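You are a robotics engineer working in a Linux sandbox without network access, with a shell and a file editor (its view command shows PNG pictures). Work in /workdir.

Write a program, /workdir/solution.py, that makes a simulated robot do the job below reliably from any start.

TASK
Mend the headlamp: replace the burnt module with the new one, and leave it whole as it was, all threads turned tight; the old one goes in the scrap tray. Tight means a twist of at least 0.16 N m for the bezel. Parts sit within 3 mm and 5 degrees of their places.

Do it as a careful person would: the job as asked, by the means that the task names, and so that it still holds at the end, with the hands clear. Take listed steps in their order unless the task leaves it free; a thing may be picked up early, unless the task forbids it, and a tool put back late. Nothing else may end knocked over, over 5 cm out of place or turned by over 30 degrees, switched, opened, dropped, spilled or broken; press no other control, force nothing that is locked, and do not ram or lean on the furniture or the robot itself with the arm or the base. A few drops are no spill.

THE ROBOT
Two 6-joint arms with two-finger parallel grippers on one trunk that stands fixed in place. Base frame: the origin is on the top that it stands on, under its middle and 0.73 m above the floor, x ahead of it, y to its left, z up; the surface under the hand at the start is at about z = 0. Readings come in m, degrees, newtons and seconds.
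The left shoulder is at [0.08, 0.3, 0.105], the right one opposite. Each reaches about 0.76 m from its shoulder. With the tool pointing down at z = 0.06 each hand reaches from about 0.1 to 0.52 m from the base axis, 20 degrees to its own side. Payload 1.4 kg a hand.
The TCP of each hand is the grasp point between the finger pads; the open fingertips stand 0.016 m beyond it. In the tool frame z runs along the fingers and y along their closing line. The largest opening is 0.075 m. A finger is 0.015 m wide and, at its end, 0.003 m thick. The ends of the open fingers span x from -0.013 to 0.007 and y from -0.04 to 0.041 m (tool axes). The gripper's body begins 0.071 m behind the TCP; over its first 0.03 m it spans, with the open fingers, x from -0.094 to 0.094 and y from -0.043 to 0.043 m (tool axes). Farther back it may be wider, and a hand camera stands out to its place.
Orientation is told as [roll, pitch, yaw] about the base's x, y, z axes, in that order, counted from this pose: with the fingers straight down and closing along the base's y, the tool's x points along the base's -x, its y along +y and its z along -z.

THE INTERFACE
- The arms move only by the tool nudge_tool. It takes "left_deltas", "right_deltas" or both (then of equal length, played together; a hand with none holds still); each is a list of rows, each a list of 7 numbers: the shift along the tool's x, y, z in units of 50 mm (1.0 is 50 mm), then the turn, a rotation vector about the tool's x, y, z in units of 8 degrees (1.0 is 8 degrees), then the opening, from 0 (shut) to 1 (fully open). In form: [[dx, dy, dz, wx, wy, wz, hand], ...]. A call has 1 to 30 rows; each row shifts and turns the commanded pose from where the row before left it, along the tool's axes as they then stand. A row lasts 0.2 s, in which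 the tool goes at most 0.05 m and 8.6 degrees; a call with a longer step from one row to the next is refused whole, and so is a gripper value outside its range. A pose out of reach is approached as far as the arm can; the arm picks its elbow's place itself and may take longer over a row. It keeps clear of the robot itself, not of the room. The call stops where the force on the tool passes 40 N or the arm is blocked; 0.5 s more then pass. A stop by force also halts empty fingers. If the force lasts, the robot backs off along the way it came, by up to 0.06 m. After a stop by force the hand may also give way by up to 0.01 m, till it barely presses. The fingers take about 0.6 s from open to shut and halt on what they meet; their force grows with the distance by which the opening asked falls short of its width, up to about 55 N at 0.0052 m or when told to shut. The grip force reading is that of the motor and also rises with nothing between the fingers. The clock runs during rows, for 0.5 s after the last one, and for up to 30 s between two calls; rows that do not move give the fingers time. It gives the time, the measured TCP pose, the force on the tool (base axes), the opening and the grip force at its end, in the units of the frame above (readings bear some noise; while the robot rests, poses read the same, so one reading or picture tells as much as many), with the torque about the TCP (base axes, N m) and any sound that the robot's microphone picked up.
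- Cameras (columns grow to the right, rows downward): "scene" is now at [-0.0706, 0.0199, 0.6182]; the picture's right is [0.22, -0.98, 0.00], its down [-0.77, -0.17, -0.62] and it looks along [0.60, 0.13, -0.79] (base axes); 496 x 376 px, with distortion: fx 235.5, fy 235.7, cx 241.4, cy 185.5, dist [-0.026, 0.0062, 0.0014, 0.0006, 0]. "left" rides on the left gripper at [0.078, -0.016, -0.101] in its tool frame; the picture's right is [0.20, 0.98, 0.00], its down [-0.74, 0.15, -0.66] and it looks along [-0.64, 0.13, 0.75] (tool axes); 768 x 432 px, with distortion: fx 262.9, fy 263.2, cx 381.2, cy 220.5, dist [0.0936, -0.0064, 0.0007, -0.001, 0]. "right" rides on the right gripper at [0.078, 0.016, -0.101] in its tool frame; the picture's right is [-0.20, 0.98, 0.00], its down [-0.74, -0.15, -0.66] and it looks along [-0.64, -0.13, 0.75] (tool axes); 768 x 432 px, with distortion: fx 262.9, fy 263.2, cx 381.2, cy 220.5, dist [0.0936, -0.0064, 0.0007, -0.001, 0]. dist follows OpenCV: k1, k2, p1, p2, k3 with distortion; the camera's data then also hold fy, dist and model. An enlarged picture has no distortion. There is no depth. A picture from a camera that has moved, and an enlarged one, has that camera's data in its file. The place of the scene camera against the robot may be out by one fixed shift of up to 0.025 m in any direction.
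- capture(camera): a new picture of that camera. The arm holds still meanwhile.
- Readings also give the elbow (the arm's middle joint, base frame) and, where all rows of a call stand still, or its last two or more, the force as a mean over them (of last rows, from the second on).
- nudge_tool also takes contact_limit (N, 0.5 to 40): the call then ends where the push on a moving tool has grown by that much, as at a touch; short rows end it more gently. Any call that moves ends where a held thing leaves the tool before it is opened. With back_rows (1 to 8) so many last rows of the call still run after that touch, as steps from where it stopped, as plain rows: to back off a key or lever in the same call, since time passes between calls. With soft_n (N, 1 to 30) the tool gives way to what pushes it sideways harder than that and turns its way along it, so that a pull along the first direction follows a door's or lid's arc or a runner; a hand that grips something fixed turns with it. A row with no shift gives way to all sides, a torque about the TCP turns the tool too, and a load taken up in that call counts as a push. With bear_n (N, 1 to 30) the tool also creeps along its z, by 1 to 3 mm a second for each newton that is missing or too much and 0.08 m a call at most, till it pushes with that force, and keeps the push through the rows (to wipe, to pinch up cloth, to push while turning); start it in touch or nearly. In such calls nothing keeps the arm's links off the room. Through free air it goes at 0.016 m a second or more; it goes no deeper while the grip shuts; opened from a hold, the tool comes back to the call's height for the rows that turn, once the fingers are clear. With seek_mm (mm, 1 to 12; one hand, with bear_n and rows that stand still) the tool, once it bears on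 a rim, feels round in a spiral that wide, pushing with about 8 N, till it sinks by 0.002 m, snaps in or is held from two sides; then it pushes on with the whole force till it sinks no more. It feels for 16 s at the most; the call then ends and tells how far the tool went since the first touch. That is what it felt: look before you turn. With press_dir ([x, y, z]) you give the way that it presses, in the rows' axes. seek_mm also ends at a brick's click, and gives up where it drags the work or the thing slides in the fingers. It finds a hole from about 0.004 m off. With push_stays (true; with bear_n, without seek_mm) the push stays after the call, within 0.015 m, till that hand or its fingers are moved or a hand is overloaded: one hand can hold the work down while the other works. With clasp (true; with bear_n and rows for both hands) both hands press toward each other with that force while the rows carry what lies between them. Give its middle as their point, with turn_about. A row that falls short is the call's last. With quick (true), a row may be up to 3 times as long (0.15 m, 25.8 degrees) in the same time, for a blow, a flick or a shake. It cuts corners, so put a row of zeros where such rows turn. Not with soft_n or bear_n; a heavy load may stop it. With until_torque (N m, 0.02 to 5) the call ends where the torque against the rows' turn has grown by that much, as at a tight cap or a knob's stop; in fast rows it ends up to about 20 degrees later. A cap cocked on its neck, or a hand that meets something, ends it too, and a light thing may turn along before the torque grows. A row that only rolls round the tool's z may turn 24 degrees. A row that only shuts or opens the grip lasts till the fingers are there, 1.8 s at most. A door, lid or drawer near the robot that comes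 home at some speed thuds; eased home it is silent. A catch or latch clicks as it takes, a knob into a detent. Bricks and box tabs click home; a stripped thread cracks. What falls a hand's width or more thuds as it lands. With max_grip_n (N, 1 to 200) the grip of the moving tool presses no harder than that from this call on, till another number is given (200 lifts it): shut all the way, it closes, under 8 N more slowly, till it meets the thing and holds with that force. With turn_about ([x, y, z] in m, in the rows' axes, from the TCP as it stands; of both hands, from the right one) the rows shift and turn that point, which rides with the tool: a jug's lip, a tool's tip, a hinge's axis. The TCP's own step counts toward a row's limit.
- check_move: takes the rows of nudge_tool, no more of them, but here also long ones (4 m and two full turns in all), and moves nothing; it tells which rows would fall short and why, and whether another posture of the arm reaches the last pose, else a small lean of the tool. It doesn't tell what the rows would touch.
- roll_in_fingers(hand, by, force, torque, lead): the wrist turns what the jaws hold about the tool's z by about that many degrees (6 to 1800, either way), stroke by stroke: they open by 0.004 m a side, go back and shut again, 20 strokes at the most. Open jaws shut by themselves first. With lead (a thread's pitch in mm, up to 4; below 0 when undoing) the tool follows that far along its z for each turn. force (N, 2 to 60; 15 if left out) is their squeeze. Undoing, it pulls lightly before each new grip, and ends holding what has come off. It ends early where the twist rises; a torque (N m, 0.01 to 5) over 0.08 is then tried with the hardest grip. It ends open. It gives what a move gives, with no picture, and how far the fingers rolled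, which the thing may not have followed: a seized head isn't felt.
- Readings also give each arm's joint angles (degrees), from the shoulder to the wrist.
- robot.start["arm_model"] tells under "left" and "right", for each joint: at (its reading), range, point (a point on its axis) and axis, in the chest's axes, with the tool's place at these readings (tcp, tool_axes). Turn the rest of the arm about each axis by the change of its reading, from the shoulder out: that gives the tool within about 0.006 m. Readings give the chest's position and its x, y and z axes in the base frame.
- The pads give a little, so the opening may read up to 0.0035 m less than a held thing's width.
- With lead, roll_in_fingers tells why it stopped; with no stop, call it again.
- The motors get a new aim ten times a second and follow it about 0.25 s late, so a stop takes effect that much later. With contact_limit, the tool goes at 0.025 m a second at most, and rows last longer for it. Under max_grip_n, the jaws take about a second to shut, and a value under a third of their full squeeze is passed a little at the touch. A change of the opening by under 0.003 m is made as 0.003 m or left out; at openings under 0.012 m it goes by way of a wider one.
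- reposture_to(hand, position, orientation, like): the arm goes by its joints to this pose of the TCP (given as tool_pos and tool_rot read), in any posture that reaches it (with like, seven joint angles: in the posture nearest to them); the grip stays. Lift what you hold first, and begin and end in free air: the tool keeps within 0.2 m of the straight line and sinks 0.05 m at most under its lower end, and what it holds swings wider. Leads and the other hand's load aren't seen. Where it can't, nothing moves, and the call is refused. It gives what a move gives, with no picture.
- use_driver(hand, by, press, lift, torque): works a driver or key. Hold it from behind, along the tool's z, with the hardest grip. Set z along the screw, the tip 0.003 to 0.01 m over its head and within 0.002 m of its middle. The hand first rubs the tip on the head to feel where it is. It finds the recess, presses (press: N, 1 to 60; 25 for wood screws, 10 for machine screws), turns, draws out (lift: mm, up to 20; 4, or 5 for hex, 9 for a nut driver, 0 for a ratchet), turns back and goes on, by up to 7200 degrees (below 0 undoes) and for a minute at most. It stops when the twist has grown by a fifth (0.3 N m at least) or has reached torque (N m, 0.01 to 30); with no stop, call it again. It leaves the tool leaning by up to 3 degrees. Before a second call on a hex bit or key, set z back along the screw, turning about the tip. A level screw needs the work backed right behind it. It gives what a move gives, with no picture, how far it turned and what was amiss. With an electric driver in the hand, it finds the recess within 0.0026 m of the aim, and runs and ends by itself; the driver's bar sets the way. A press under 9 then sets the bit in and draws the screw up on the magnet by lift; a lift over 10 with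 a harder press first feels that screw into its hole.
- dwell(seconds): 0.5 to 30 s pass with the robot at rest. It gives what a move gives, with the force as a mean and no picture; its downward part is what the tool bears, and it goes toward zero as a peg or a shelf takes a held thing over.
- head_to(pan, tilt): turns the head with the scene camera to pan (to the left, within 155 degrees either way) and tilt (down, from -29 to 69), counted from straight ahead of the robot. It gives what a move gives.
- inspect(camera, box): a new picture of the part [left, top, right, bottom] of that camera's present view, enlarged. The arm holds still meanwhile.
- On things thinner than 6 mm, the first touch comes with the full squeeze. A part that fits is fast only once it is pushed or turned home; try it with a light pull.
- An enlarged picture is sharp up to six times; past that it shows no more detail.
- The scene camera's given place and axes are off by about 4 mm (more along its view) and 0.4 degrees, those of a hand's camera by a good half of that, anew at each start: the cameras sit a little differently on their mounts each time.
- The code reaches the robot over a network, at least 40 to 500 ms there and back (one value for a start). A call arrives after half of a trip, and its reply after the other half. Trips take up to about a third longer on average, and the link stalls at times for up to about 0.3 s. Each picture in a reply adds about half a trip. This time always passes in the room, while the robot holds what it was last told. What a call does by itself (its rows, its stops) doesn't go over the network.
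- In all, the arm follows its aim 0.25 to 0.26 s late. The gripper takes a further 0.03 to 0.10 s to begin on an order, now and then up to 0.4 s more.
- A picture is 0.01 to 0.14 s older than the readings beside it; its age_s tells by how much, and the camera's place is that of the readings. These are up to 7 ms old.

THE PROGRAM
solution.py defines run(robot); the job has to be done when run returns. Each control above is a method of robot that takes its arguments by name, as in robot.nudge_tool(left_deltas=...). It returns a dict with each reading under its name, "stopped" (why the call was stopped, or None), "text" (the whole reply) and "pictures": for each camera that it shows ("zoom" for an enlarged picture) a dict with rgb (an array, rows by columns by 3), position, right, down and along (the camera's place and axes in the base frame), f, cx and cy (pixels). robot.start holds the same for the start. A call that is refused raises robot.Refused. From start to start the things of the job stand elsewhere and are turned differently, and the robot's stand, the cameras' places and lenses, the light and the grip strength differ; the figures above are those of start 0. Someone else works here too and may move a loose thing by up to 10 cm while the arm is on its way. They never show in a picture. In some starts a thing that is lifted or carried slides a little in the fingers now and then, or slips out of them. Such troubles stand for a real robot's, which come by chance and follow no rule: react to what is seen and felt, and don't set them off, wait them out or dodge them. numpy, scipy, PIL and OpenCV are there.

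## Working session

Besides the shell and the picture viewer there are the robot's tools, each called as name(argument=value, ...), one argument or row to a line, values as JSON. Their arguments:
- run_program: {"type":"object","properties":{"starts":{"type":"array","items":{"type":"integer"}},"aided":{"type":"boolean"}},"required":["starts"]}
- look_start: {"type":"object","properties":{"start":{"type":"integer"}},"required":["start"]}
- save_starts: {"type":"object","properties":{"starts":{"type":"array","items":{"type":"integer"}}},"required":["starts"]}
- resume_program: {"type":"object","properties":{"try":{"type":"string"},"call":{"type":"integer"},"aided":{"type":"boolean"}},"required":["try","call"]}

Start 0 reads:
clock: 0.0
left_tool_pos: [0.3972, 0.2955, 0.1239]
left_tool_rot: [-0.5, 0.9, 0.1]
left_wrist_force: [-0.1, 0.0, 0.2]
left_ft_torque: [-0.01, 0.01, 0.03]
left_gripper_width: 0.075
left_gripper_force: 0.0
left_joint angles: [0.5, 25.5, 0.0, 73.6, 81.7, 89.5, 0.6]
left_elbow: [0.1939, 0.299, 0.343]
right_tool_pos: [0.3984, -0.2959, 0.1267]
right_tool_rot: [0.3, 1.4, -0.2]
right_wrist_force: [0.8, 1.3, 0.4]
right_ft_torque: [0.01, 0.01, 0.0]
right_gripper_width: 0.075
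right_gripper_force: 0.0
right_joint angles: [0.5, 26.3, 0.0, 71.9, 83.2, 89.7, 0.7]
right_elbow: [0.1971, -0.299, 0.342]
chest position: [0.0001, -0.0001, 0.1049]
chest axes: [[1.0, 0.0, 0.0], [0.0, 1.0, 0.0], [0.0, 0.0, 1.0]]
head pan, tilt: [12.6, 51.7]
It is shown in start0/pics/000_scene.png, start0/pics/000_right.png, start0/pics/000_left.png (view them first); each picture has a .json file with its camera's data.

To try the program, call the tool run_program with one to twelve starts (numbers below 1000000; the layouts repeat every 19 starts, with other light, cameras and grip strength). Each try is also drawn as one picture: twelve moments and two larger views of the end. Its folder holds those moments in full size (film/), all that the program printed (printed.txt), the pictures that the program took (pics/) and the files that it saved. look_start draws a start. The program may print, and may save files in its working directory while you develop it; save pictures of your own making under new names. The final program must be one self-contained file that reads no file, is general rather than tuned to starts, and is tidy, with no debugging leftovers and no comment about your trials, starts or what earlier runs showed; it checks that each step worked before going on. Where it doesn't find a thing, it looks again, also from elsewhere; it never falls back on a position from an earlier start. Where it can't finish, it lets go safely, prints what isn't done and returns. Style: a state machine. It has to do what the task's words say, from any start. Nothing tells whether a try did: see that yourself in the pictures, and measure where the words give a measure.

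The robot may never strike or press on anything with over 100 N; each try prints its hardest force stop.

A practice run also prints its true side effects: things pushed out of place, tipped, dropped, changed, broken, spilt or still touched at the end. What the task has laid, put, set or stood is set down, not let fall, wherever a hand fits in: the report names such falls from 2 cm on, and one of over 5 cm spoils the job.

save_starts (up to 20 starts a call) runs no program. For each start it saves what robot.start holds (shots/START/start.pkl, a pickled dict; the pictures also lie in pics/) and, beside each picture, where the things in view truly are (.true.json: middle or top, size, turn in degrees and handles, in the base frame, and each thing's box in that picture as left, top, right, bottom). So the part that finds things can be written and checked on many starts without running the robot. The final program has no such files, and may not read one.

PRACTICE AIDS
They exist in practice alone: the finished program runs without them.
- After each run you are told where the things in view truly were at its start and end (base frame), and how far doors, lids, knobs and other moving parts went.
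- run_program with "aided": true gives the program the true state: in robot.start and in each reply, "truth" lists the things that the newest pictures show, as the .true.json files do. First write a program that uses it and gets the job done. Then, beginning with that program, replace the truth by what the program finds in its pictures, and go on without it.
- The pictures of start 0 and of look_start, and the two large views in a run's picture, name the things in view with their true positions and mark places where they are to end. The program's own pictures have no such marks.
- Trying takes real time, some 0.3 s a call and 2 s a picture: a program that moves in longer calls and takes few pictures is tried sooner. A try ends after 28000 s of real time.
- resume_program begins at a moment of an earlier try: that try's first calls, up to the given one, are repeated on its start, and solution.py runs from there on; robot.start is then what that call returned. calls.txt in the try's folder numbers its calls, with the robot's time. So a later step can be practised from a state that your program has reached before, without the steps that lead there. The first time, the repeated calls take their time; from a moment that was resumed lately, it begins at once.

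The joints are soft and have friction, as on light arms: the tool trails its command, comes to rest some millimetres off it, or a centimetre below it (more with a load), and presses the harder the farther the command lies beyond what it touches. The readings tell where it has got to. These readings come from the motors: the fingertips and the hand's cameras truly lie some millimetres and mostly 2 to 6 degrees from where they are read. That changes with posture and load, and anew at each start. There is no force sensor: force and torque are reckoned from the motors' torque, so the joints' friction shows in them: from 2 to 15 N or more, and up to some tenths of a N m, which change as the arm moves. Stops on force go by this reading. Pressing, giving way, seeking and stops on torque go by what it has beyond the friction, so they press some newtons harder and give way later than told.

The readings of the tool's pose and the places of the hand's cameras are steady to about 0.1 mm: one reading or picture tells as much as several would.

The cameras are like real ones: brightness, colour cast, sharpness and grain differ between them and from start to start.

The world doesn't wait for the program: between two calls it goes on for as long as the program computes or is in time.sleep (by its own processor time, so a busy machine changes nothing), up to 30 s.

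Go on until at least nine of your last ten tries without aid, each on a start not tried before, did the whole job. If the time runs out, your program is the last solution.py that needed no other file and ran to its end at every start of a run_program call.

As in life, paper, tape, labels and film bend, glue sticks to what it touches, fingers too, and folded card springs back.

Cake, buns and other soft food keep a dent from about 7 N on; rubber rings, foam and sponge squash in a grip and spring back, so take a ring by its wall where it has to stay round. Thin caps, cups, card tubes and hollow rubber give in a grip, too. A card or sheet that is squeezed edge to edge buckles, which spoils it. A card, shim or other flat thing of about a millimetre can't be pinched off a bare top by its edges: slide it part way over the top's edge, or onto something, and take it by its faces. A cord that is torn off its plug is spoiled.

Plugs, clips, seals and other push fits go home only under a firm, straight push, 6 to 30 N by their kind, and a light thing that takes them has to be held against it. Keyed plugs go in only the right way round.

```bash
cd /workdir; ls -laR . | head -50; cat start0/pics/*.json; nproc; free -g; python3 -c "import numpy, scipy, cv2, PIL; print(numpy.__version__, scipy.__version__, cv2.__version__, PIL.__version__)"; python3 --version; pip list 2>/dev/null
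```

```text
.:
total 16
drwxr-xr-x  4 agent agent 4096 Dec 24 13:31 .
drwxr-xr-x 22 root  root  4096 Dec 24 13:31 ..
drwxr-xr-x  2 agent agent 4096 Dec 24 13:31 pics
drwxr-xr-x  3 agent agent 4096 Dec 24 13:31 start0

./pics:
total 8
drwxr-xr-x 2 agent agent 4096 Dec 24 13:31 .
drwxr-xr-x 4 agent agent 4096 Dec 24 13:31 ..

./start0:
total 12
drwxr-xr-x 3 agent agent 4096 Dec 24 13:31 .
drwxr-xr-x 4 agent agent 4096 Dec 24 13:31 ..
drwxr-xr-x 2 agent agent 4096 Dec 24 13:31 pics

./start0/pics:
total 1140
drwxr-xr-x 2 agent agent   4096 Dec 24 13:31 .
drwxr-xr-x 3 agent agent   4096 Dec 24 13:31 ..
-rw-r--r-- 1 agent agent    276 Jan  1  1970 000_left.json
-rw-r--r-- 1 agent agent 448270 Jan  1  1970 000_left.png
-rw-r--r-- 1 agent agent    279 Jan  1  1970 000_right.json
-rw-r--r-- 1 agent agent 443600 Jan  1  1970 000_right.png
-rw-r--r-- 1 agent agent    275 Jan  1  1970 000_scene.json
-rw-r--r-- 1 agent agent 246994 Jan  1  1970 000_scene.png
{"position": [0.3209, 0.2807, 0.2269], "right": [-0.2041, 0.979, -0.0049], "down": [0.7494, 0.1594, 0.6426], "along": [0.6298, 0.1275, -0.7662], "f": 262.9, "cx": 381.2, "cy": 220.5, "fy": 263.2, "dist": [0.0936, -0.0064, 0.0007, -0.001, 0], "model": "radial", "age_s": 0.103}{"position": [0.3217, -0.2796, 0.2314], "right": [0.2067, 0.9784, -0.0013], "down": [0.7551, -0.1588, 0.6361], "along": [0.6222, -0.1324, -0.7716], "f": 262.9, "cx": 381.2, "cy": 220.5, "fy": 263.2, "dist": [0.0936, -0.0064, 0.0007, -0.001, 0], "model": "radial", "age_s": 0.109}{"position": [-0.0706, 0.0199, 0.6182], "right": [0.2179, -0.976, 0.0], "down": [-0.7664, -0.1711, -0.6192], "along": [0.6043, 0.1349, -0.7852], "f": 235.5, "cx": 241.4, "cy": 185.5, "fy": 235.7, "dist": [-0.026, 0.0062, 0.0014, 0.0006, 0], "model": "radial", "age_s": 0.102}2
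               total        used        free      shared  buff/cache   available
Mem:               3           0           3           0           0           3
Swap:              0           0           0
2.3.5 1.16.1 4.12.0 12.3.0
Python 3.13.15
```

View /workdir/start0/pics/000_scene.png

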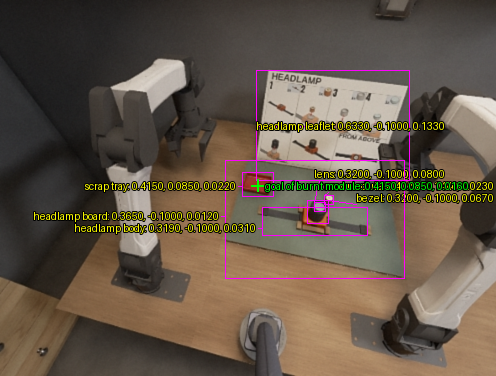

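View /workdir/start0/pics/000_right.png

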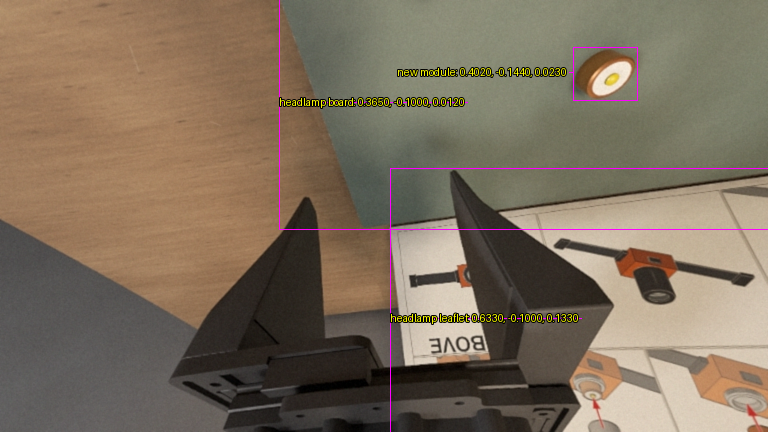

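View /workdir/start0/pics/000_left.png

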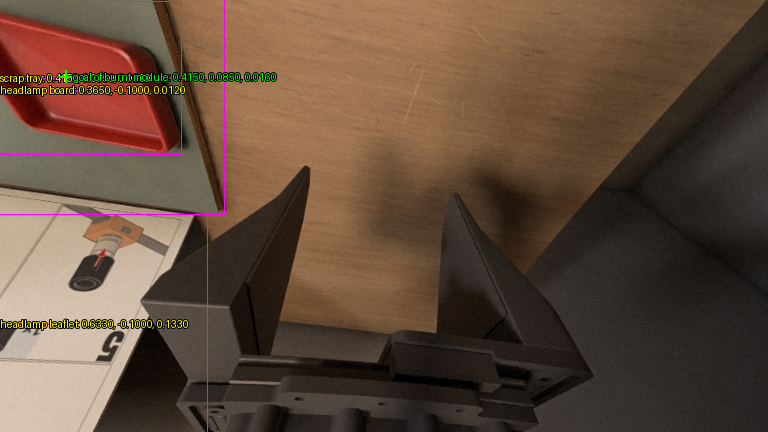

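save_starts(
  starts=[0,1,2,3,4,5,6,7,8,9,10,11,12,13,14,15,16,17,18],
)

```text
shots/0: start.pkl, pics/000_scene.true.json, pics/000_right.true.json, pics/000_left.true.json
shots/1: start.pkl, pics/000_scene.true.json, pics/000_right.true.json, pics/000_left.true.json
shots/2: start.pkl, pics/000_scene.true.json, pics/000_right.true.json, pics/000_left.true.json
shots/3: start.pkl, pics/000_scene.true.json, pics/000_right.true.json, pics/000_left.true.json
shots/4: start.pkl, pics/000_scene.true.json, pics/000_right.true.json, pics/000_left.true.json
shots/5: start.pkl, pics/000_scene.true.json, pics/000_right.true.json, pics/000_left.true.json
shots/6: start.pkl, pics/000_scene.true.json, pics/000_right.true.json, pics/000_left.true.json
shots/7: start.pkl, pics/000_scene.true.json, pics/000_right.true.json, pics/000_left.true.json
shots/8: start.pkl, pics/000_scene.true.json, pics/000_right.true.json, pics/000_left.true.json
shots/9: start.pkl, pics/000_scene.true.json, pics/000_right.true.json, pics/000_left.true.json
shots/10: start.pkl, pics/000_scene.true.json, pics/000_right.true.json, pics/000_left.true.json
shots/11: start.pkl, pics/000_scene.true.json, pics/000_right.true.json, pics/000_left.true.json
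shots/12: start.pkl, pics/000_scene.true.json, pics/000_right.true.json, pics/000_left.true.json
shots/13: start.pkl, pics/000_scene.true.json, pics/000_right.true.json, pics/000_left.true.json
shots/14: start.pkl, pics/000_scene.true.json, pics/000_right.true.json, pics/000_left.true.json
shots/15: start.pkl, pics/000_scene.true.json, pics/000_right.true.json, pics/000_left.true.json
shots/16: start.pkl, pics/000_scene.true.json, pics/000_right.true.json, pics/000_left.true.json
shots/17: start.pkl, pics/000_scene.true.json, pics/000_right.true.json, pics/000_left.true.json
shots/18: start.pkl, pics/000_scene.true.json, pics/000_right.true.json, pics/000_left.true.json
```

```bash
cd /workdir; ls -R shots/0; for f in shots/0/pics/*.true.json; do echo $f; cat $f; echo; done; python3 -c "
import pickle
d=pickle.load(open('shots/0/start.pkl','rb'))
for k,v in d.items():
    if k=='pictures':
        for c,p in v.items(): print(c,{a:(b if a!='rgb' else b.shape) for a,b in p.items()})
    else: print(k,repr(v))
"
```

```text
shots/0:
pics
start.pkl

shots/0/pics:
000_left.json
000_left.png
000_left.true.json
000_right.json
000_right.png
000_right.true.json
000_scene.json
000_scene.png
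000_scene.true.json
shots/0/pics/000_left.true.json
{"time_s": 0.0, "things": [{"name": "new module", "centre": [0.402, -0.144, 0.023], "size": [0.024, 0.024, 0.021], "yaw": 163.0, "tilt": 0, "foot_top_z": [0.012, 0.033]}, {"name": "lens", "centre": [0.32, -0.1, 0.08], "size": [0.035, 0.035, 0.016], "yaw": -90.0, "tilt": 0, "foot_top_z": [0.072, 0.088]}, {"name": "bezel", "centre": [0.32, -0.1, 0.067], "size": [0.047, 0.047, 0.048], "yaw": -90.0, "tilt": 0, "foot_top_z": [0.043, 0.092]}, {"name": "scrap tray", "top": [0.415, 0.085, 0.016], "size": [0.082, 0.062], "yaw": -90.0}, {"name": "headlamp board", "centre": [0.365, -0.1, 0.012], "size": [0.48, 0.32, 0.024], "yaw": -90.0, "tilt": 0, "foot_top_z": [0.0, 0.024], "box": [-64, -31, 224, 214]}, {"name": "headlamp body", "centre": [0.319, -0.1, 0.031], "size": [0.304, 0.054, 0.038], "yaw": -90.0, "tilt": 0, "foot_top_z": [0.012, 0.05]}, {"name": "scrap tray", "centre": [0.415, 0.085, 0.022], "size": [0.09, 0.07, 0.02], "yaw": -90.0, "tilt": 0, "foot_top_z": [0.012, 0.032], "box": [-61, 1, 181, 154]}, {"name": "headlamp leaflet", "centre": [0.633, -0.1, 0.133], "size": [0.42, 0.193, 0.265], "yaw": -90.0, "tilt": 0, "foot_top_z": [0.0, 0.265], "box": [-65, 179, 207, 474]}]}
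shots/0/pics/000_right.true.json
{"time_s": 0.0, "things": [{"name": "new module", "centre": [0.402, -0.144, 0.023], "size": [0.024, 0.024, 0.021], "yaw": 163.0, "tilt": 0, "foot_top_z": [0.012, 0.033], "box": [573, 47, 637, 100]}, {"name": "lens", "centre": [0.32, -0.1, 0.08], "size": [0.035, 0.035, 0.016], "yaw": -90.0, "tilt": 0, "foot_top_z": [0.072, 0.088]}, {"name": "bezel", "centre": [0.32, -0.1, 0.067], "size": [0.047, 0.047, 0.048], "yaw": -90.0, "tilt": 0, "foot_top_z": [0.043, 0.092]}, {"name": "scrap tray", "top": [0.415, 0.085, 0.016], "size": [0.082, 0.062], "yaw": -90.0}, {"name": "headlamp board", "centre": [0.365, -0.1, 0.012], "size": [0.48, 0.32, 0.024], "yaw": -90.0, "tilt": 0, "foot_top_z": [0.0, 0.024], "box": [279, -30, 823, 229]}, {"name": "headlamp body", "centre": [0.319, -0.1, 0.031], "size": [0.304, 0.054, 0.038], "yaw": -90.0, "tilt": 0, "foot_top_z": [0.012, 0.05]}, {"name": "scrap tray", "centre": [0.415, 0.085, 0.022], "size": [0.09, 0.07, 0.02], "yaw": -90.0, "tilt": 0, "foot_top_z": [0.012, 0.032]}, {"name": "headlamp leaflet", "centre": [0.633, -0.1, 0.133], "size": [0.42, 0.193, 0.265], "yaw": -90.0, "tilt": 0, "foot_top_z": [0.0, 0.265], "box": [390, 168, 824, 472]}]}
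shots/0/pics/000_scene.true.json
{"time_s": 0.0, "things": [{"name": "new module", "centre": [0.402, -0.144, 0.023], "size": [0.024, 0.024, 0.021], "yaw": 163.0, "tilt": 0, "foot_top_z": [0.012, 0.033], "box": [324, 195, 333, 204]}, {"name": "lens", "centre": [0.32, -0.1, 0.08], "size": [0.035, 0.035, 0.016], "yaw": -90.0, "tilt": 0, "foot_top_z": [0.072, 0.088], "box": [314, 202, 325, 211]}, {"name": "bezel", "centre": [0.32, -0.1, 0.067], "size": [0.047, 0.047, 0.048], "yaw": -90.0, "tilt": 0, "foot_top_z": [0.043, 0.092], "box": [307, 200, 328, 223]}, {"name": "scrap tray", "top": [0.415, 0.085, 0.016], "size": [0.082, 0.062], "yaw": -90.0}, {"name": "headlamp board", "centre": [0.365, -0.1, 0.012], "size": [0.48, 0.32, 0.024], "yaw": -90.0, "tilt": 0, "foot_top_z": [0.0, 0.024], "box": [225, 160, 404, 278]}, {"name": "headlamp body", "centre": [0.319, -0.1, 0.031], "size": [0.304, 0.054, 0.038], "yaw": -90.0, "tilt": 0, "foot_top_z": [0.012, 0.05], "box": [262, 207, 367, 235]}, {"name": "scrap tray", "centre": [0.415, 0.085, 0.022], "size": [0.09, 0.07, 0.02], "yaw": -90.0, "tilt": 0, "foot_top_z": [0.012, 0.032], "box": [242, 172, 273, 196]}, {"name": "headlamp leaflet", "centre": [0.633, -0.1, 0.133], "size": [0.42, 0.193, 0.265], "yaw": -90.0, "tilt": 0, "foot_top_z": [0.0, 0.265], "box": [256, 70, 409, 180]}]}
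stopped None
text 'clock: 0.0\nleft_tool_pos: [0.3972, 0.2955, 0.1239]\nleft_tool_rot: [-0.5, 0.9, 0.1]\nleft_wrist_force: [-0.1, 0.0, 0.2]\nleft_ft_torque: [-0.01, 0.01, 0.03]\nleft_gripper_width: 0.075\nleft_gripper_force: 0.0\nleft_joint angles: [0.5, 25.5, 0.0, 73.6, 81.7, 89.5, 0.6]\nleft_elbow: [0.1939, 0.299, 0.343]\nright_tool_pos: [0.3984, -0.2959, 0.1267]\nright_tool_rot: [0.3, 1.4, -0.2]\nright_wrist_force: [0.8, 1.3, 0.4]\nright_ft_torque: [0.01, 0.01, 0.0]\nright_gripper_width: 0.075\nright_gripper_force: 0.0\nright_joint angles: [0.5, 26.3, 0.0, 71.9, 83.2, 89.7, 0.7]\nright_elbow: [0.1971, -0.299, 0.342]\nchest position: [0.0001, -0.0001, 0.1049]\nchest axes: [[1.0, 0.0, 0.0], [0.0, 1.0, 0.0], [0.0, 0.0, 1.0]]\nhead pan, tilt: [12.6, 51.7]'
clock 0.0
left_tool_pos [0.3972, 0.2955, 0.1239]
left_tool_rot [-0.5, 0.9, 0.1]
left_wrist_force [-0.1, 0.0, 0.2]
left_ft_torque [-0.01, 0.01, 0.03]
left_gripper_width 0.075
left_gripper_force 0.0
left_joint angles [0.5, 25.5, 0.0, 73.6, 81.7, 89.5, 0.6]
left_elbow [0.1939, 0.299, 0.343]
right_tool_pos [0.3984, -0.2959, 0.1267]
right_tool_rot [0.3, 1.4, -0.2]
right_wrist_force [0.8, 1.3, 0.4]
right_ft_torque [0.01, 0.01, 0.0]
right_gripper_width 0.075
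right_gripper_force 0.0
right_joint angles [0.5, 26.3, 0.0, 71.9, 83.2, 89.7, 0.7]
right_elbow [0.1971, -0.299, 0.342]
chest position [0.0001, -0.0001, 0.1049]
chest axes [[1.0, 0.0, 0.0], [0.0, 1.0, 0.0], [0.0, 0.0, 1.0]]
head pan, tilt [12.6, 51.7]
scene {'position': array([-0.0706,  0.0199,  0.6182]), 'right': array([ 0.2179, -0.976 ,  0.    ]), 'down': array([-0.7664, -0.1711, -0.6192]), 'along': array([ 0.6043,  0.1349, -0.7852]), 'f': 235.5, 'cx': 241.4, 'cy': 185.5, 'fy': 235.7, 'dist': array([-0.026 ,  0.0062,  0.0014,  0.0006,  0.    ]), 'model': 'radial', 'age_s': 0.102, 'rgb': (376, 496, 3)}
right {'position': array([ 0.3217, -0.2796,  0.2314]), 'right': array([ 0.2067,  0.9784, -0.0013]), 'down': array([ 0.7551, -0.1588,  0.6361]), 'along': array([ 0.6222, -0.1324, -0.7716]), 'f': 262.9, 'cx': 381.2, 'cy': 220.5, 'fy': 263.2, 'dist': array([ 0.0936, -0.0064,  0.0007, -0.001 ,  0.    ]), 'model': 'radial', 'age_s': 0.109, 'rgb': (432, 768, 3)}
left {'position': array([0.3209, 0.2807, 0.2269]), 'right': array([-0.2041,  0.979 , -0.0049]), 'down': array([0.7494, 0.1594, 0.6426]), 'along': array([ 0.6298,  0.1275, -0.7662]), 'f': 262.9, 'cx': 381.2, 'cy': 220.5, 'fy': 263.2, 'dist': array([ 0.0936, -0.0064,  0.0007, -0.001 ,  0.    ]), 'model': 'radial', 'age_s': 0.103, 'rgb': (432, 768, 3)}
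arm_model {'left': {'at': [0.48, 25.51, 0.0, 73.65, 81.73, 89.54, 0.57], 'range': [[-148.0, 173.0], [-88.0, 118.0], [0.0, 0.0], [2.0, 175.0], [-88.0, 88.0], [2.0, 178.0], [-118.0, 118.0]], 'point': [[0.06, 0.3, -0.0409], [0.08, 0.2998, 0.0], [0.08, 0.2998, 0.0], [0.1937, 0.2989, 0.2383], [0.4451, 0.2967, 0.2586], [0.4834, 0.2964, 0.184], [0.4434, 0.2965, 0.1493]], 'axis': [[0.0, 0.0, -1.0], [0.0084, 1.0, 0.0], [0.0, 0.0, 0.0], [0.0084, 1.0, 0.0], [0.0084, 1.0, 0.0], [0.9998, -0.0084, -0.0154], [0.0154, 0.0079, 0.9999]], 'slides': [False, False, False, False, False, False, False], 'tcp': [0.3974, 0.2954, 0.019], 'tool_axes': [[-0.9999, -0.0015, 0.0155], [-0.0016, 1.0, -0.0079], [-0.0154, -0.0079, -0.9999]]}, 'right': {'at': [0.47, 26.34, 0.0, 71.88, 83.21, 89.7, 0.65], 'range': [[-148.0, 173.0], [-88.0, 118.0], [0.0, 0.0], [2.0, 175.0], [-88.0, 88.0], [2.0, 178.0], [-118.0, 118.0]], 'point': [[0.06, -0.3, -0.0409], [0.08, -0.2998, 0.0], [0.08, -0.2998, 0.0], [0.1971, -0.2989, 0.2366], [0.4482, -0.2968, 0.261], [0.4858, -0.2965, 0.186], [0.4455, -0.2967, 0.1517]], 'axis': [[0.0, 0.0, 1.0], [-0.0082, 1.0, 0.0], [0.0, 0.0, 0.0], [-0.0082, 1.0, 0.0], [-0.0082, 1.0, 0.0], [-0.9997, -0.0082, 0.025], [-0.0251, 0.005, -0.9997]], 'slides': [False, False, False, False, False, False, False], 'tcp': [0.3982, -0.2959, 0.0218], 'tool_axes': [[-0.9997, 0.0032, 0.0251], [0.0033, 1.0, 0.0049], [-0.0251, 0.005, -0.9997]]}}
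```

```bash
cd /workdir; python3 -c "
import json,pickle
for s in range(19):
    t=json.load(open(f'shots/{s}/pics/000_scene.true.json'))['things']
    d=pickle.load(open(f'shots/{s}/start.pkl','rb'))
    print(s, d['head pan, tilt'], d['left_tool_pos'], d['right_tool_pos'], d['pictures']['scene']['position'], d['pictures']['scene']['f'], d['pictures']['right']['f'], d['pictures']['right']['rgb'].shape)
    for x in t:
        if 'centre' in x: print('   ',x['name'],x['centre'],x['size'],x['yaw'],x['foot_top_z'])
"
python3 -c "
from PIL import Image
ims=[Image.open(f'/workdir/shots/{s}/pics/000_scene.png') for s in range(19)]
W,H=496,376
for k in range(0,19,12):
    m=Image.new('RGB',(W*4,H*3))
    for i,im in enumerate(ims[k:k+12]): m.paste(im,((i%4)*W,(i//4)*H))
    m.save(f'/workdir/pics/scenes{k}.png')
"
```

```text
0 [12.6, 51.7] [0.3972, 0.2955, 0.1239] [0.3984, -0.2959, 0.1267] [-0.0706  0.0199  0.6182] 235.5 262.9 (432, 768, 3)
    new module [0.402, -0.144, 0.023] [0.024, 0.024, 0.021] 163.0 [0.012, 0.033]
    lens [0.32, -0.1, 0.08] [0.035, 0.035, 0.016] -90.0 [0.072, 0.088]
    bezel [0.32, -0.1, 0.067] [0.047, 0.047, 0.048] -90.0 [0.043, 0.092]
    headlamp board [0.365, -0.1, 0.012] [0.48, 0.32, 0.024] -90.0 [0.0, 0.024]
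    headlamp body [0.319, -0.1, 0.031] [0.304, 0.054, 0.038] -90.0 [0.012, 0.05]
    scrap tray [0.415, 0.085, 0.022] [0.09, 0.07, 0.02] -90.0 [0.012, 0.032]
    headlamp leaflet [0.633, -0.1, 0.133] [0.42, 0.193, 0.265] -90.0 [0.0, 0.265]
1 [-17.0, 59.0] [0.3969, 0.2949, 0.1117] [0.3967, -0.2958, 0.1188] [-0.0823 -0.0238  0.6073] 216.0 262.9 (432, 768, 3)
    new module [0.392, -0.086, 0.023] [0.024, 0.024, 0.021] -175.0 [0.012, 0.033]
    lens [0.27, -0.05, 0.08] [0.035, 0.035, 0.016] -90.0 [0.072, 0.088]
    bezel [0.27, -0.05, 0.067] [0.047, 0.047, 0.048] -90.0 [0.043, 0.092]
    scrap tray [0.365, 0.135, 0.022] [0.09, 0.07, 0.02] -90.0 [0.012, 0.032]
    headlamp board [0.315, -0.05, 0.012] [0.48, 0.32, 0.024] -90.0 [0.0, 0.024]
    headlamp body [0.269, -0.05, 0.031] [0.304, 0.054, 0.038] -90.0 [0.012, 0.05]
    headlamp leaflet [0.583, -0.05, 0.133] [0.42, 0.193, 0.265] -90.0 [0.0, 0.265]
2 [-9.4, 47.5] [0.3915, 0.2947, 0.1133] [0.3971, -0.2953, 0.1191] [-0.0644 -0.0158  0.6251] 238.4 262.9 (432, 768, 3)
    new module [0.424, -0.172, 0.023] [0.024, 0.024, 0.021] -56.0 [0.012, 0.033]
    lens [0.32, 0.0, 0.08] [0.035, 0.035, 0.016] -90.0 [0.072, 0.088]
    bezel [0.32, 0.0, 0.067] [0.047, 0.047, 0.048] -90.0 [0.043, 0.092]
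    scrap tray [0.415, 0.185, 0.022] [0.09, 0.07, 0.02] -90.0 [0.012, 0.032]
    headlamp board [0.365, 0.0, 0.012] [0.48, 0.32, 0.024] -90.0 [0.0, 0.024]
    headlamp body [0.319, 0.0, 0.031] [0.304, 0.054, 0.038] -90.0 [0.012, 0.05]
    headlamp leaflet [0.633, 0.0, 0.133] [0.42, 0.193, 0.265] -90.0 [0.0, 0.265]
3 [-26.6, 50.9] [0.3977, 0.2949, 0.1156] [0.3958, -0.2953, 0.1203] [-0.0772 -0.0415  0.6195] 257.2 262.9 (432, 768, 3)
    new module [0.386, -0.207, 0.023] [0.024, 0.024, 0.021] 118.0 [0.012, 0.033]
    lens [0.27, -0.05, 0.08] [0.035, 0.035, 0.016] -90.0 [0.072, 0.088]
    bezel [0.27, -0.05, 0.067] [0.047, 0.047, 0.048] -90.0 [0.043, 0.092]
    scrap tray [0.374, -0.081, 0.022] [0.09, 0.07, 0.02] -142.0 [0.012, 0.032]
    headlamp board [0.315, -0.05, 0.012] [0.48, 0.32, 0.024] -90.0 [0.0, 0.024]
    headlamp body [0.269, -0.05, 0.031] [0.304, 0.054, 0.038] -90.0 [0.012, 0.05]
    headlamp leaflet [0.583, -0.05, 0.133] [0.42, 0.193, 0.265] -90.0 [0.0, 0.265]
4 [-12.5, 57.4] [0.395, 0.2958, 0.1139] [0.3993, -0.2945, 0.1193] [-0.0783 -0.018   0.6095] 229.4 262.9 (432, 768, 3)
    new module [0.329, -0.15, 0.023] [0.024, 0.024, 0.021] 168.0 [0.012, 0.033]
    lens [0.22, 0.0, 0.08] [0.035, 0.035, 0.016] -90.0 [0.072, 0.088]
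    bezel [0.22, 0.0, 0.067] [0.047, 0.047, 0.048] -90.0 [0.043, 0.092]
    scrap tray [0.316, 0.021, 0.022] [0.09, 0.07, 0.02] -118.0 [0.012, 0.032]
    headlamp leaflet [0.533, 0.0, 0.133] [0.42, 0.193, 0.265] -90.0 [0.0, 0.265]
    headlamp board [0.265, 0.0, 0.012] [0.48, 0.32, 0.024] -90.0 [0.0, 0.024]
    headlamp body [0.219, 0.0, 0.031] [0.304, 0.054, 0.038] -90.0 [0.012, 0.05]
5 [-18.7, 41.3] [0.3954, 0.2953, 0.114] [0.3956, -0.2958, 0.1206] [-0.0616 -0.0333  0.6361] 201.4 262.9 (432, 768, 3)
    new module [0.471, -0.144, 0.023] [0.024, 0.024, 0.021] 138.0 [0.012, 0.033]
    lens [0.32, -0.05, 0.08] [0.035, 0.035, 0.016] -90.0 [0.072, 0.088]
    bezel [0.32, -0.05, 0.067] [0.047, 0.047, 0.048] -90.0 [0.043, 0.092]
    scrap tray [0.415, 0.135, 0.022] [0.09, 0.07, 0.02] -90.0 [0.012, 0.032]
    headlamp board [0.365, -0.05, 0.012] [0.48, 0.32, 0.024] -90.0 [0.0, 0.024]
    headlamp body [0.319, -0.05, 0.031] [0.304, 0.054, 0.038] -90.0 [0.012, 0.05]
    headlamp leaflet [0.633, -0.05, 0.133] [0.42, 0.193, 0.265] -90.0 [0.0, 0.265]
6 [0.3, 43.4] [0.3973, 0.2951, 0.105] [0.3974, -0.2956, 0.1191] [-5.830e-02  4.000e-04  6.323e-01] 232.7 262.9 (432, 768, 3)
    new module [0.434, -0.12, 0.023] [0.024, 0.024, 0.021] -35.0 [0.012, 0.033]
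    lens [0.32, -0.05, 0.08] [0.035, 0.035, 0.016] -90.0 [0.072, 0.088]
    bezel [0.32, -0.05, 0.067] [0.047, 0.047, 0.048] -90.0 [0.043, 0.092]
    scrap tray [0.415, 0.135, 0.022] [0.09, 0.07, 0.02] -90.0 [0.012, 0.032]
    headlamp board [0.365, -0.05, 0.012] [0.48, 0.32, 0.024] -90.0 [0.0, 0.024]
    headlamp body [0.319, -0.05, 0.031] [0.304, 0.054, 0.038] -90.0 [0.012, 0.05]
    headlamp leaflet [0.633, -0.05, 0.133] [0.42, 0.193, 0.265] -90.0 [0.0, 0.265]
7 [12.1, 54.1] [0.3975, 0.2955, 0.106] [0.3969, -0.2957, 0.119] [-0.0735  0.0185  0.6146] 261.0 262.9 (432, 768, 3)
    new module [0.428, -0.112, 0.023] [0.024, 0.024, 0.021] 96.0 [0.012, 0.033]
    lens [0.32, 0.0, 0.08] [0.035, 0.035, 0.016] -90.0 [0.072, 0.088]
    bezel [0.32, 0.0, 0.067] [0.047, 0.047, 0.048] -90.0 [0.043, 0.092]
    scrap tray [0.415, 0.185, 0.022] [0.09, 0.07, 0.02] -90.0 [0.012, 0.032]
    headlamp board [0.365, 0.0, 0.012] [0.48, 0.32, 0.024] -90.0 [0.0, 0.024]
    headlamp body [0.319, 0.0, 0.031] [0.304, 0.054, 0.038] -90.0 [0.012, 0.05]
    headlamp leaflet [0.633, 0.0, 0.133] [0.42, 0.193, 0.265] -90.0 [0.0, 0.265]
8 [-5.8, 53.9] [0.3955, 0.2953, 0.1165] [0.3939, -0.2951, 0.123] [-0.0717 -0.0089  0.6149] 244.1 262.9 (432, 768, 3)
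    new module [0.386, -0.207, 0.023] [0.024, 0.024, 0.021] 70.0 [0.012, 0.033]
    lens [0.32, 0.0, 0.08] [0.035, 0.035, 0.016] -90.0 [0.072, 0.088]
    bezel [0.32, 0.0, 0.067] [0.047, 0.047, 0.048] -90.0 [0.043, 0.092]
    scrap tray [0.441, -0.015, 0.022] [0.09, 0.07, 0.02] -73.0 [0.012, 0.032]
    headlamp board [0.365, 0.0, 0.012] [0.48, 0.32, 0.024] -90.0 [0.0, 0.024]
    headlamp body [0.319, 0.0, 0.031] [0.304, 0.054, 0.038] -90.0 [0.012, 0.05]
    headlamp leaflet [0.633, 0.0, 0.133] [0.42, 0.193, 0.265] -90.0 [0.0, 0.265]
9 [-9.2, 45.3] [0.3961, 0.2952, 0.1124] [0.3968, -0.2952, 0.119] [-0.0617 -0.0159  0.6289] 220.0 262.9 (432, 768, 3)
    new module [0.363, -0.085, 0.023] [0.024, 0.024, 0.021] -82.0 [0.012, 0.033]
    lens [0.27, -0.1, 0.08] [0.035, 0.035, 0.016] -90.0 [0.072, 0.088]
    bezel [0.27, -0.1, 0.067] [0.047, 0.047, 0.048] -90.0 [0.043, 0.092]
    scrap tray [0.365, 0.085, 0.022] [0.09, 0.07, 0.02] -90.0 [0.012, 0.032]
    headlamp board [0.315, -0.1, 0.012] [0.48, 0.32, 0.024] -90.0 [0.0, 0.024]
    headlamp body [0.269, -0.1, 0.031] [0.304, 0.054, 0.038] -90.0 [0.012, 0.05]
    headlamp leaflet [0.583, -0.1, 0.133] [0.42, 0.193, 0.265] -90.0 [0.0, 0.265]
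10 [23.6, 46.8] [0.3985, 0.2949, 0.109] [0.3986, -0.2976, 0.1272] [-0.0704  0.0392  0.6264] 238.9 262.9 (432, 768, 3)
    new module [0.42, -0.013, 0.023] [0.024, 0.024, 0.021] 131.0 [0.012, 0.033]
    lens [0.32, 0.05, 0.08] [0.035, 0.035, 0.016] -90.0 [0.072, 0.088]
    bezel [0.32, 0.05, 0.067] [0.047, 0.047, 0.048] -90.0 [0.043, 0.092]
    scrap tray [0.415, 0.235, 0.022] [0.09, 0.07, 0.02] -90.0 [0.012, 0.032]
    headlamp board [0.365, 0.05, 0.012] [0.48, 0.32, 0.024] -90.0 [0.0, 0.024]
    headlamp body [0.319, 0.05, 0.031] [0.304, 0.054, 0.038] -90.0 [0.012, 0.05]
    headlamp leaflet [0.633, 0.05, 0.133] [0.42, 0.193, 0.265] -90.0 [0.0, 0.265]
11 [22.9, 57.8] [0.3921, 0.2956, 0.1146] [0.3972, -0.2952, 0.1195] [-0.0835  0.0322  0.6088] 247.8 262.9 (432, 768, 3)
    new module [0.455, -0.046, 0.023] [0.024, 0.024, 0.021] 101.0 [0.012, 0.033]
    lens [0.32, 0.0, 0.08] [0.035, 0.035, 0.016] -90.0 [0.072, 0.088]
    bezel [0.32, 0.0, 0.067] [0.047, 0.047, 0.048] -90.0 [0.043, 0.092]
    scrap tray [0.415, 0.185, 0.022] [0.09, 0.07, 0.02] -90.0 [0.012, 0.032]
    headlamp board [0.365, 0.0, 0.012] [0.48, 0.32, 0.024] -90.0 [0.0, 0.024]
    headlamp body [0.319, 0.0, 0.031] [0.304, 0.054, 0.038] -90.0 [0.012, 0.05]
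    headlamp leaflet [0.633, 0.0, 0.133] [0.42, 0.193, 0.265] -90.0 [0.0, 0.265]
12 [8.9, 57.0] [0.3964, 0.2949, 0.1127] [0.3973, -0.2955, 0.1188] [-0.0767  0.013   0.6102] 242.3 262.9 (432, 768, 3)
    new module [0.392, -0.011, 0.023] [0.024, 0.024, 0.021] 138.0 [0.012, 0.033]
    lens [0.32, 0.0, 0.08] [0.035, 0.035, 0.016] -90.0 [0.072, 0.088]
    bezel [0.32, 0.0, 0.067] [0.047, 0.047, 0.048] -90.0 [0.043, 0.092]
    scrap tray [0.415, 0.185, 0.022] [0.09, 0.07, 0.02] -90.0 [0.012, 0.032]
    headlamp board [0.365, 0.0, 0.012] [0.48, 0.32, 0.024] -90.0 [0.0, 0.024]
    headlamp body [0.319, 0.0, 0.031] [0.304, 0.054, 0.038] -90.0 [0.012, 0.05]
    headlamp leaflet [0.633, 0.0, 0.133] [0.42, 0.193, 0.265] -90.0 [0.0, 0.265]
13 [28.8, 45.5] [0.397, 0.2954, 0.1126] [0.3981, -0.295, 0.1189] [-0.073   0.0478  0.6286] 245.7 262.9 (432, 768, 3)
    new module [0.391, -0.026, 0.023] [0.024, 0.024, 0.021] -45.0 [0.012, 0.033]
    lens [0.27, 0.1, 0.08] [0.035, 0.035, 0.016] -90.0 [0.072, 0.088]
    bezel [0.27, 0.1, 0.067] [0.047, 0.047, 0.048] -90.0 [0.043, 0.092]
    scrap tray [0.365, 0.285, 0.022] [0.09, 0.07, 0.02] -90.0 [0.012, 0.032]
    headlamp board [0.315, 0.1, 0.012] [0.48, 0.32, 0.024] -90.0 [0.0, 0.024]
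    headlamp body [0.269, 0.1, 0.031] [0.304, 0.054, 0.038] -90.0 [0.012, 0.05]
    headlamp leaflet [0.583, 0.1, 0.133] [0.42, 0.193, 0.265] -90.0 [0.0, 0.265]
14 [-7.3, 62.6] [0.3963, 0.2951, 0.1132] [0.3973, -0.2949, 0.1194] [-0.085  -0.0096  0.6023] 215.9 262.9 (432, 768, 3)
    new module [0.459, -0.228, 0.023] [0.024, 0.024, 0.021] -156.0 [0.012, 0.033]
    lens [0.32, -0.05, 0.08] [0.035, 0.035, 0.016] -90.0 [0.072, 0.088]
    bezel [0.32, -0.05, 0.067] [0.047, 0.047, 0.048] -90.0 [0.043, 0.092]
    headlamp board [0.365, -0.05, 0.012] [0.48, 0.32, 0.024] -90.0 [0.0, 0.024]
    headlamp body [0.319, -0.05, 0.031] [0.304, 0.054, 0.038] -90.0 [0.012, 0.05]
    scrap tray [0.413, -0.018, 0.022] [0.09, 0.07, 0.02] -97.0 [0.012, 0.032]
    headlamp leaflet [0.633, -0.05, 0.133] [0.42, 0.193, 0.265] -90.0 [0.0, 0.265]
15 [-3.4, 43.2] [0.399, 0.295, 0.1198] [0.3974, -0.2948, 0.1192] [-0.0583 -0.006   0.6327] 206.0 262.9 (432, 768, 3)
    new module [0.421, -0.187, 0.023] [0.024, 0.024, 0.021] 125.0 [0.012, 0.033]
    lens [0.32, 0.0, 0.08] [0.035, 0.035, 0.016] -90.0 [0.072, 0.088]
    bezel [0.32, 0.0, 0.067] [0.047, 0.047, 0.048] -90.0 [0.043, 0.092]
    scrap tray [0.415, 0.185, 0.022] [0.09, 0.07, 0.02] -90.0 [0.012, 0.032]
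    headlamp board [0.365, 0.0, 0.012] [0.48, 0.32, 0.024] -90.0 [0.0, 0.024]
    headlamp body [0.319, 0.0, 0.031] [0.304, 0.054, 0.038] -90.0 [0.012, 0.05]
    headlamp leaflet [0.633, 0.0, 0.133] [0.42, 0.193, 0.265] -90.0 [0.0, 0.265]
16 [-6.4, 39.5] [0.3974, 0.2951, 0.1208] [0.3943, -0.2953, 0.1212] [-0.0551 -0.0118  0.6393] 211.8 262.9 (432, 768, 3)
    new module [0.436, -0.279, 0.023] [0.024, 0.024, 0.021] -108.0 [0.012, 0.033]
    lens [0.32, -0.1, 0.08] [0.035, 0.035, 0.016] -90.0 [0.072, 0.088]
    bezel [0.32, -0.1, 0.067] [0.047, 0.047, 0.048] -90.0 [0.043, 0.092]
    headlamp board [0.365, -0.1, 0.012] [0.48, 0.32, 0.024] -90.0 [0.0, 0.024]
    headlamp body [0.319, -0.1, 0.031] [0.304, 0.054, 0.038] -90.0 [0.012, 0.05]
    scrap tray [0.415, 0.085, 0.022] [0.09, 0.07, 0.02] -90.0 [0.012, 0.032]
    headlamp leaflet [0.633, -0.1, 0.133] [0.42, 0.193, 0.265] -90.0 [0.0, 0.265]
17 [-3.9, 59.7] [0.3984, 0.2954, 0.1037] [0.3976, -0.2956, 0.1188] [-0.0799 -0.0054  0.6064] 236.5 262.9 (432, 768, 3)
    new module [0.456, -0.082, 0.023] [0.024, 0.024, 0.021] 136.0 [0.012, 0.033]
    lens [0.32, 0.0, 0.08] [0.035, 0.035, 0.016] -90.0 [0.072, 0.088]
    bezel [0.32, 0.0, 0.067] [0.047, 0.047, 0.048] -90.0 [0.043, 0.092]
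    scrap tray [0.415, 0.185, 0.022] [0.09, 0.07, 0.02] -90.0 [0.012, 0.032]
    headlamp board [0.365, 0.0, 0.012] [0.48, 0.32, 0.024] -90.0 [0.0, 0.024]
    headlamp body [0.319, 0.0, 0.031] [0.304, 0.054, 0.038] -90.0 [0.012, 0.05]
    headlamp leaflet [0.633, 0.0, 0.133] [0.42, 0.193, 0.265] -90.0 [0.0, 0.265]
18 [12.7, 46.8] [0.397, 0.2951, 0.1132] [0.3968, -0.2955, 0.1192] [-0.0646  0.0215  0.6263] 223.9 262.9 (432, 768, 3)
    new module [0.394, 0.005, 0.023] [0.024, 0.024, 0.021] 124.0 [0.012, 0.033]
    lens [0.32, 0.05, 0.08] [0.035, 0.035, 0.016] -90.0 [0.072, 0.088]
    bezel [0.32, 0.05, 0.067] [0.047, 0.047, 0.048] -90.0 [0.043, 0.092]
    scrap tray [0.415, 0.235, 0.022] [0.09, 0.07, 0.02] -90.0 [0.012, 0.032]
    headlamp board [0.365, 0.05, 0.012] [0.48, 0.32, 0.024] -90.0 [0.0, 0.024]
    headlamp body [0.319, 0.05, 0.031] [0.304, 0.054, 0.038] -90.0 [0.012, 0.05]
    headlamp leaflet [0.633, 0.05, 0.133] [0.42, 0.193, 0.265] -90.0 [0.0, 0.265]
```

View /workdir/pics/scenes0.png

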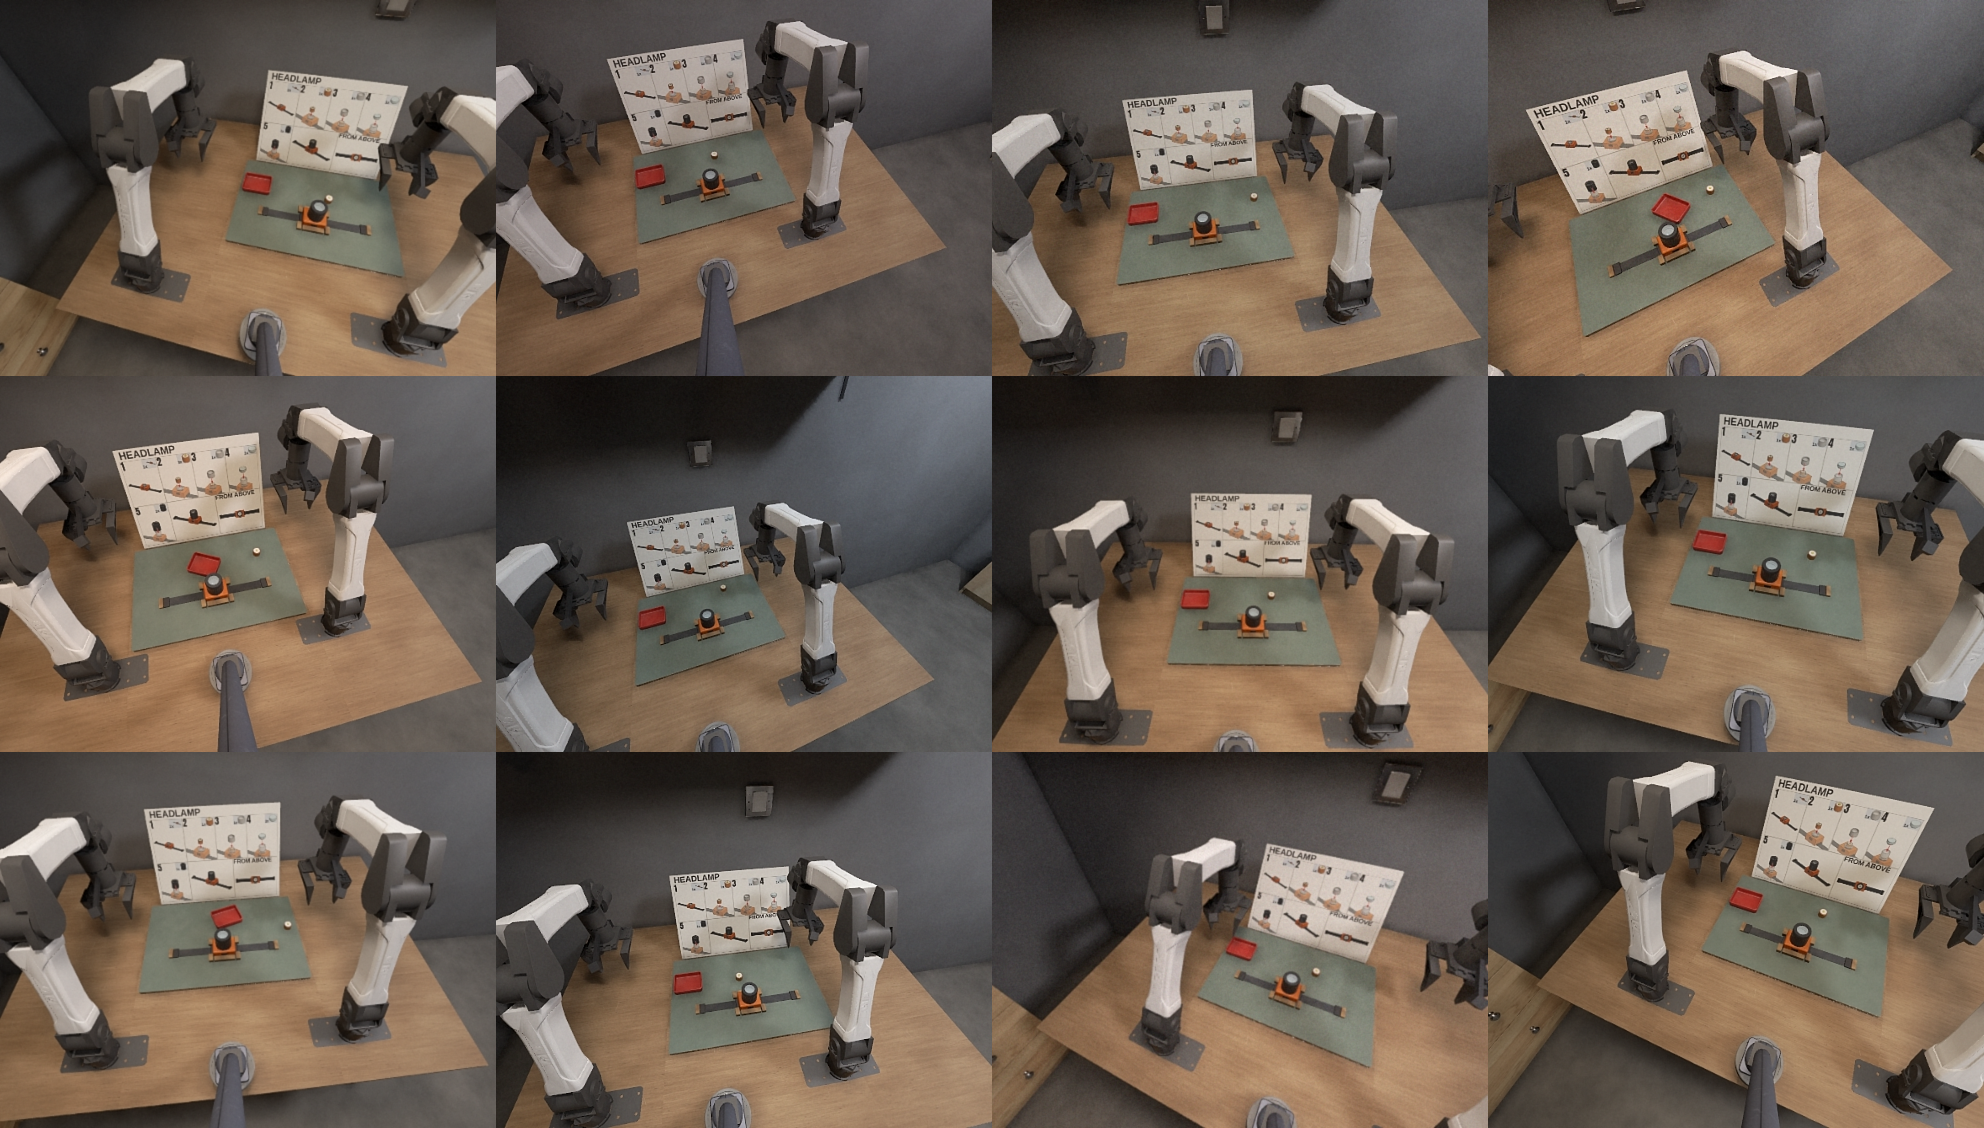

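```bash
cd /workdir; cat > solution.py <<'EOF'
def run(robot):
    r = robot.inspect(camera="scene", box=[190, 110, 330, 210])
    print(r["text"])
    z = r["pictures"]["zoom"]
    print({k: (v if k != "rgb" else v.shape) for k, v in z.items()})
    for box in ([195,115,260,165],[250,115,315,165],[195,155,260,205],[250,155,315,205],[225,215,295,275],[170,195,350,295]):
        r = robot.inspect(camera="scene", box=box)
        z = r["pictures"]["zoom"]
        print(r["clock"] if "clock" in r else None, {k: (v if k != "rgb" else v.shape) for k, v in z.items()})
EOF
```

```text
(no output)
```

run_program(
  starts=[6],
  aided=true,
)

```text
start 6: the program ran to its end; ended at 1 s after 7 calls; force stops 0; side effects: none; picture: runs/002_start6/film.png
truly, at the start (base frame, m): new module middle [0.434, -0.12, 0.023], turned -35.0 degrees; lens middle [0.32, -0.05, 0.08], turned -90.0 degrees; bezel middle [0.32, -0.05, 0.067], turned -90.0 degrees; scrap tray top [0.415, 0.135, 0.016], turned -90.0 degrees; scrap tray middle [0.415, 0.135, 0.022], turned -90.0 degrees; headlamp board middle [0.365, -0.05, 0.012], turned -90.0 degrees; headlamp body middle [0.319, -0.05, 0.031], turned -90.0 degrees; headlamp leaflet middle [0.633, -0.05, 0.133], turned -90.0 degrees
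truly, at the end (base frame, m): new module middle [0.434, -0.12, 0.023], turned -35.0 degrees; lens middle [0.32, -0.05, 0.08], turned -90.0 degrees; bezel middle [0.32, -0.05, 0.067], turned -90.0 degrees; scrap tray top [0.415, 0.135, 0.016], turned -90.0 degrees; scrap tray middle [0.415, 0.135, 0.022], turned -90.0 degrees; headlamp board middle [0.365, -0.05, 0.012], turned -90.0 degrees; headlamp body middle [0.319, -0.05, 0.031], turned -90.0 degrees; headlamp leaflet middle [0.633, -0.05, 0.133], turned -90.0 degrees
3.52 times; it has an f, cx and cy of its own
{'position': array([-5.830e-02,  4.000e-04,  6.323e-01]), 'right': array([ 0.0045, -1.    ,  0.    ]), 'down': array([-0.6869, -0.0031, -0.7268]), 'along': array([ 0.7268,  0.0033, -0.6869]), 'f': 819.5, 'cx': 182.0, 'cy': 278.3, 'age_s': 0.042, 'rgb': (375, 496, 3)}
None {'position': array([-5.830e-02,  4.000e-04,  6.323e-01]), 'right': array([ 0.0045, -1.    ,  0.    ]), 'down': array([-0.6869, -0.0031, -0.7268]), 'along': array([ 0.7268,  0.0033, -0.6869]), 'f': 1736.7, 'cx': 352.3, 'cy': 528.3, 'age_s': 0.038, 'rgb': (375, 496, 3)}
None {'position': array([-5.830e-02,  4.000e-04,  6.323e-01]), 'right': array([ 0.0045, -1.    ,  0.    ]), 'down': array([-0.6869, -0.0031, -0.7268]), 'along': array([ 0.7268,  0.0033, -0.6869]), 'f': 1733.8, 'cx': -59.6, 'cy': 528.0, 'age_s': 0.035, 'rgb': (375, 496, 3)}
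None {'position': array([-5.830e-02,  4.000e-04,  6.323e-01]), 'right': array([ 0.0045, -1.    ,  0.    ]), 'down': array([-0.6869, -0.0031, -0.7268]), 'along': array([ 0.7268,  0.0033, -0.6869]), 'f': 1742.6, 'cx': 352.3, 'cy': 228.9, 'age_s': 0.031, 'rgb': (375, 496, 3)}
None {'position': array([-5.830e-02,  4.000e-04,  6.323e-01]), 'right': array([ 0.0045, -1.    ,  0.    ]), 'down': array([-0.6869, -0.0031, -0.7268]), 'along': array([ 0.7268,  0.0033, -0.6869]), 'f': 1742.6, 'cx': -60.5, 'cy': 228.9, 'age_s': 0.041, 'rgb': (375, 496, 3)}
None {'position': array([-5.830e-02,  4.000e-04,  6.323e-01]), 'right': array([ 0.0045, -1.    ,  0.    ]), 'down': array([-0.6869, -0.0031, -0.7268]), 'along': array([ 0.7268,  0.0033, -0.6869]), 'f': 1451.4, 'cx': 131.7, 'cy': -184.0, 'age_s': 0.028, 'rgb': (375, 496, 3)}
None {'position': array([-5.830e-02,  4.000e-04,  6.323e-01]), 'right': array([ 0.0045, -1.    ,  0.    ]), 'down': array([-0.6869, -0.0031, -0.7268]), 'along': array([ 0.7268,  0.0033, -0.6869]), 'f': 636.3, 'cx': 196.5, 'cy': 23.9, 'age_s': 0.048, 'rgb': (375, 496, 3)}
```

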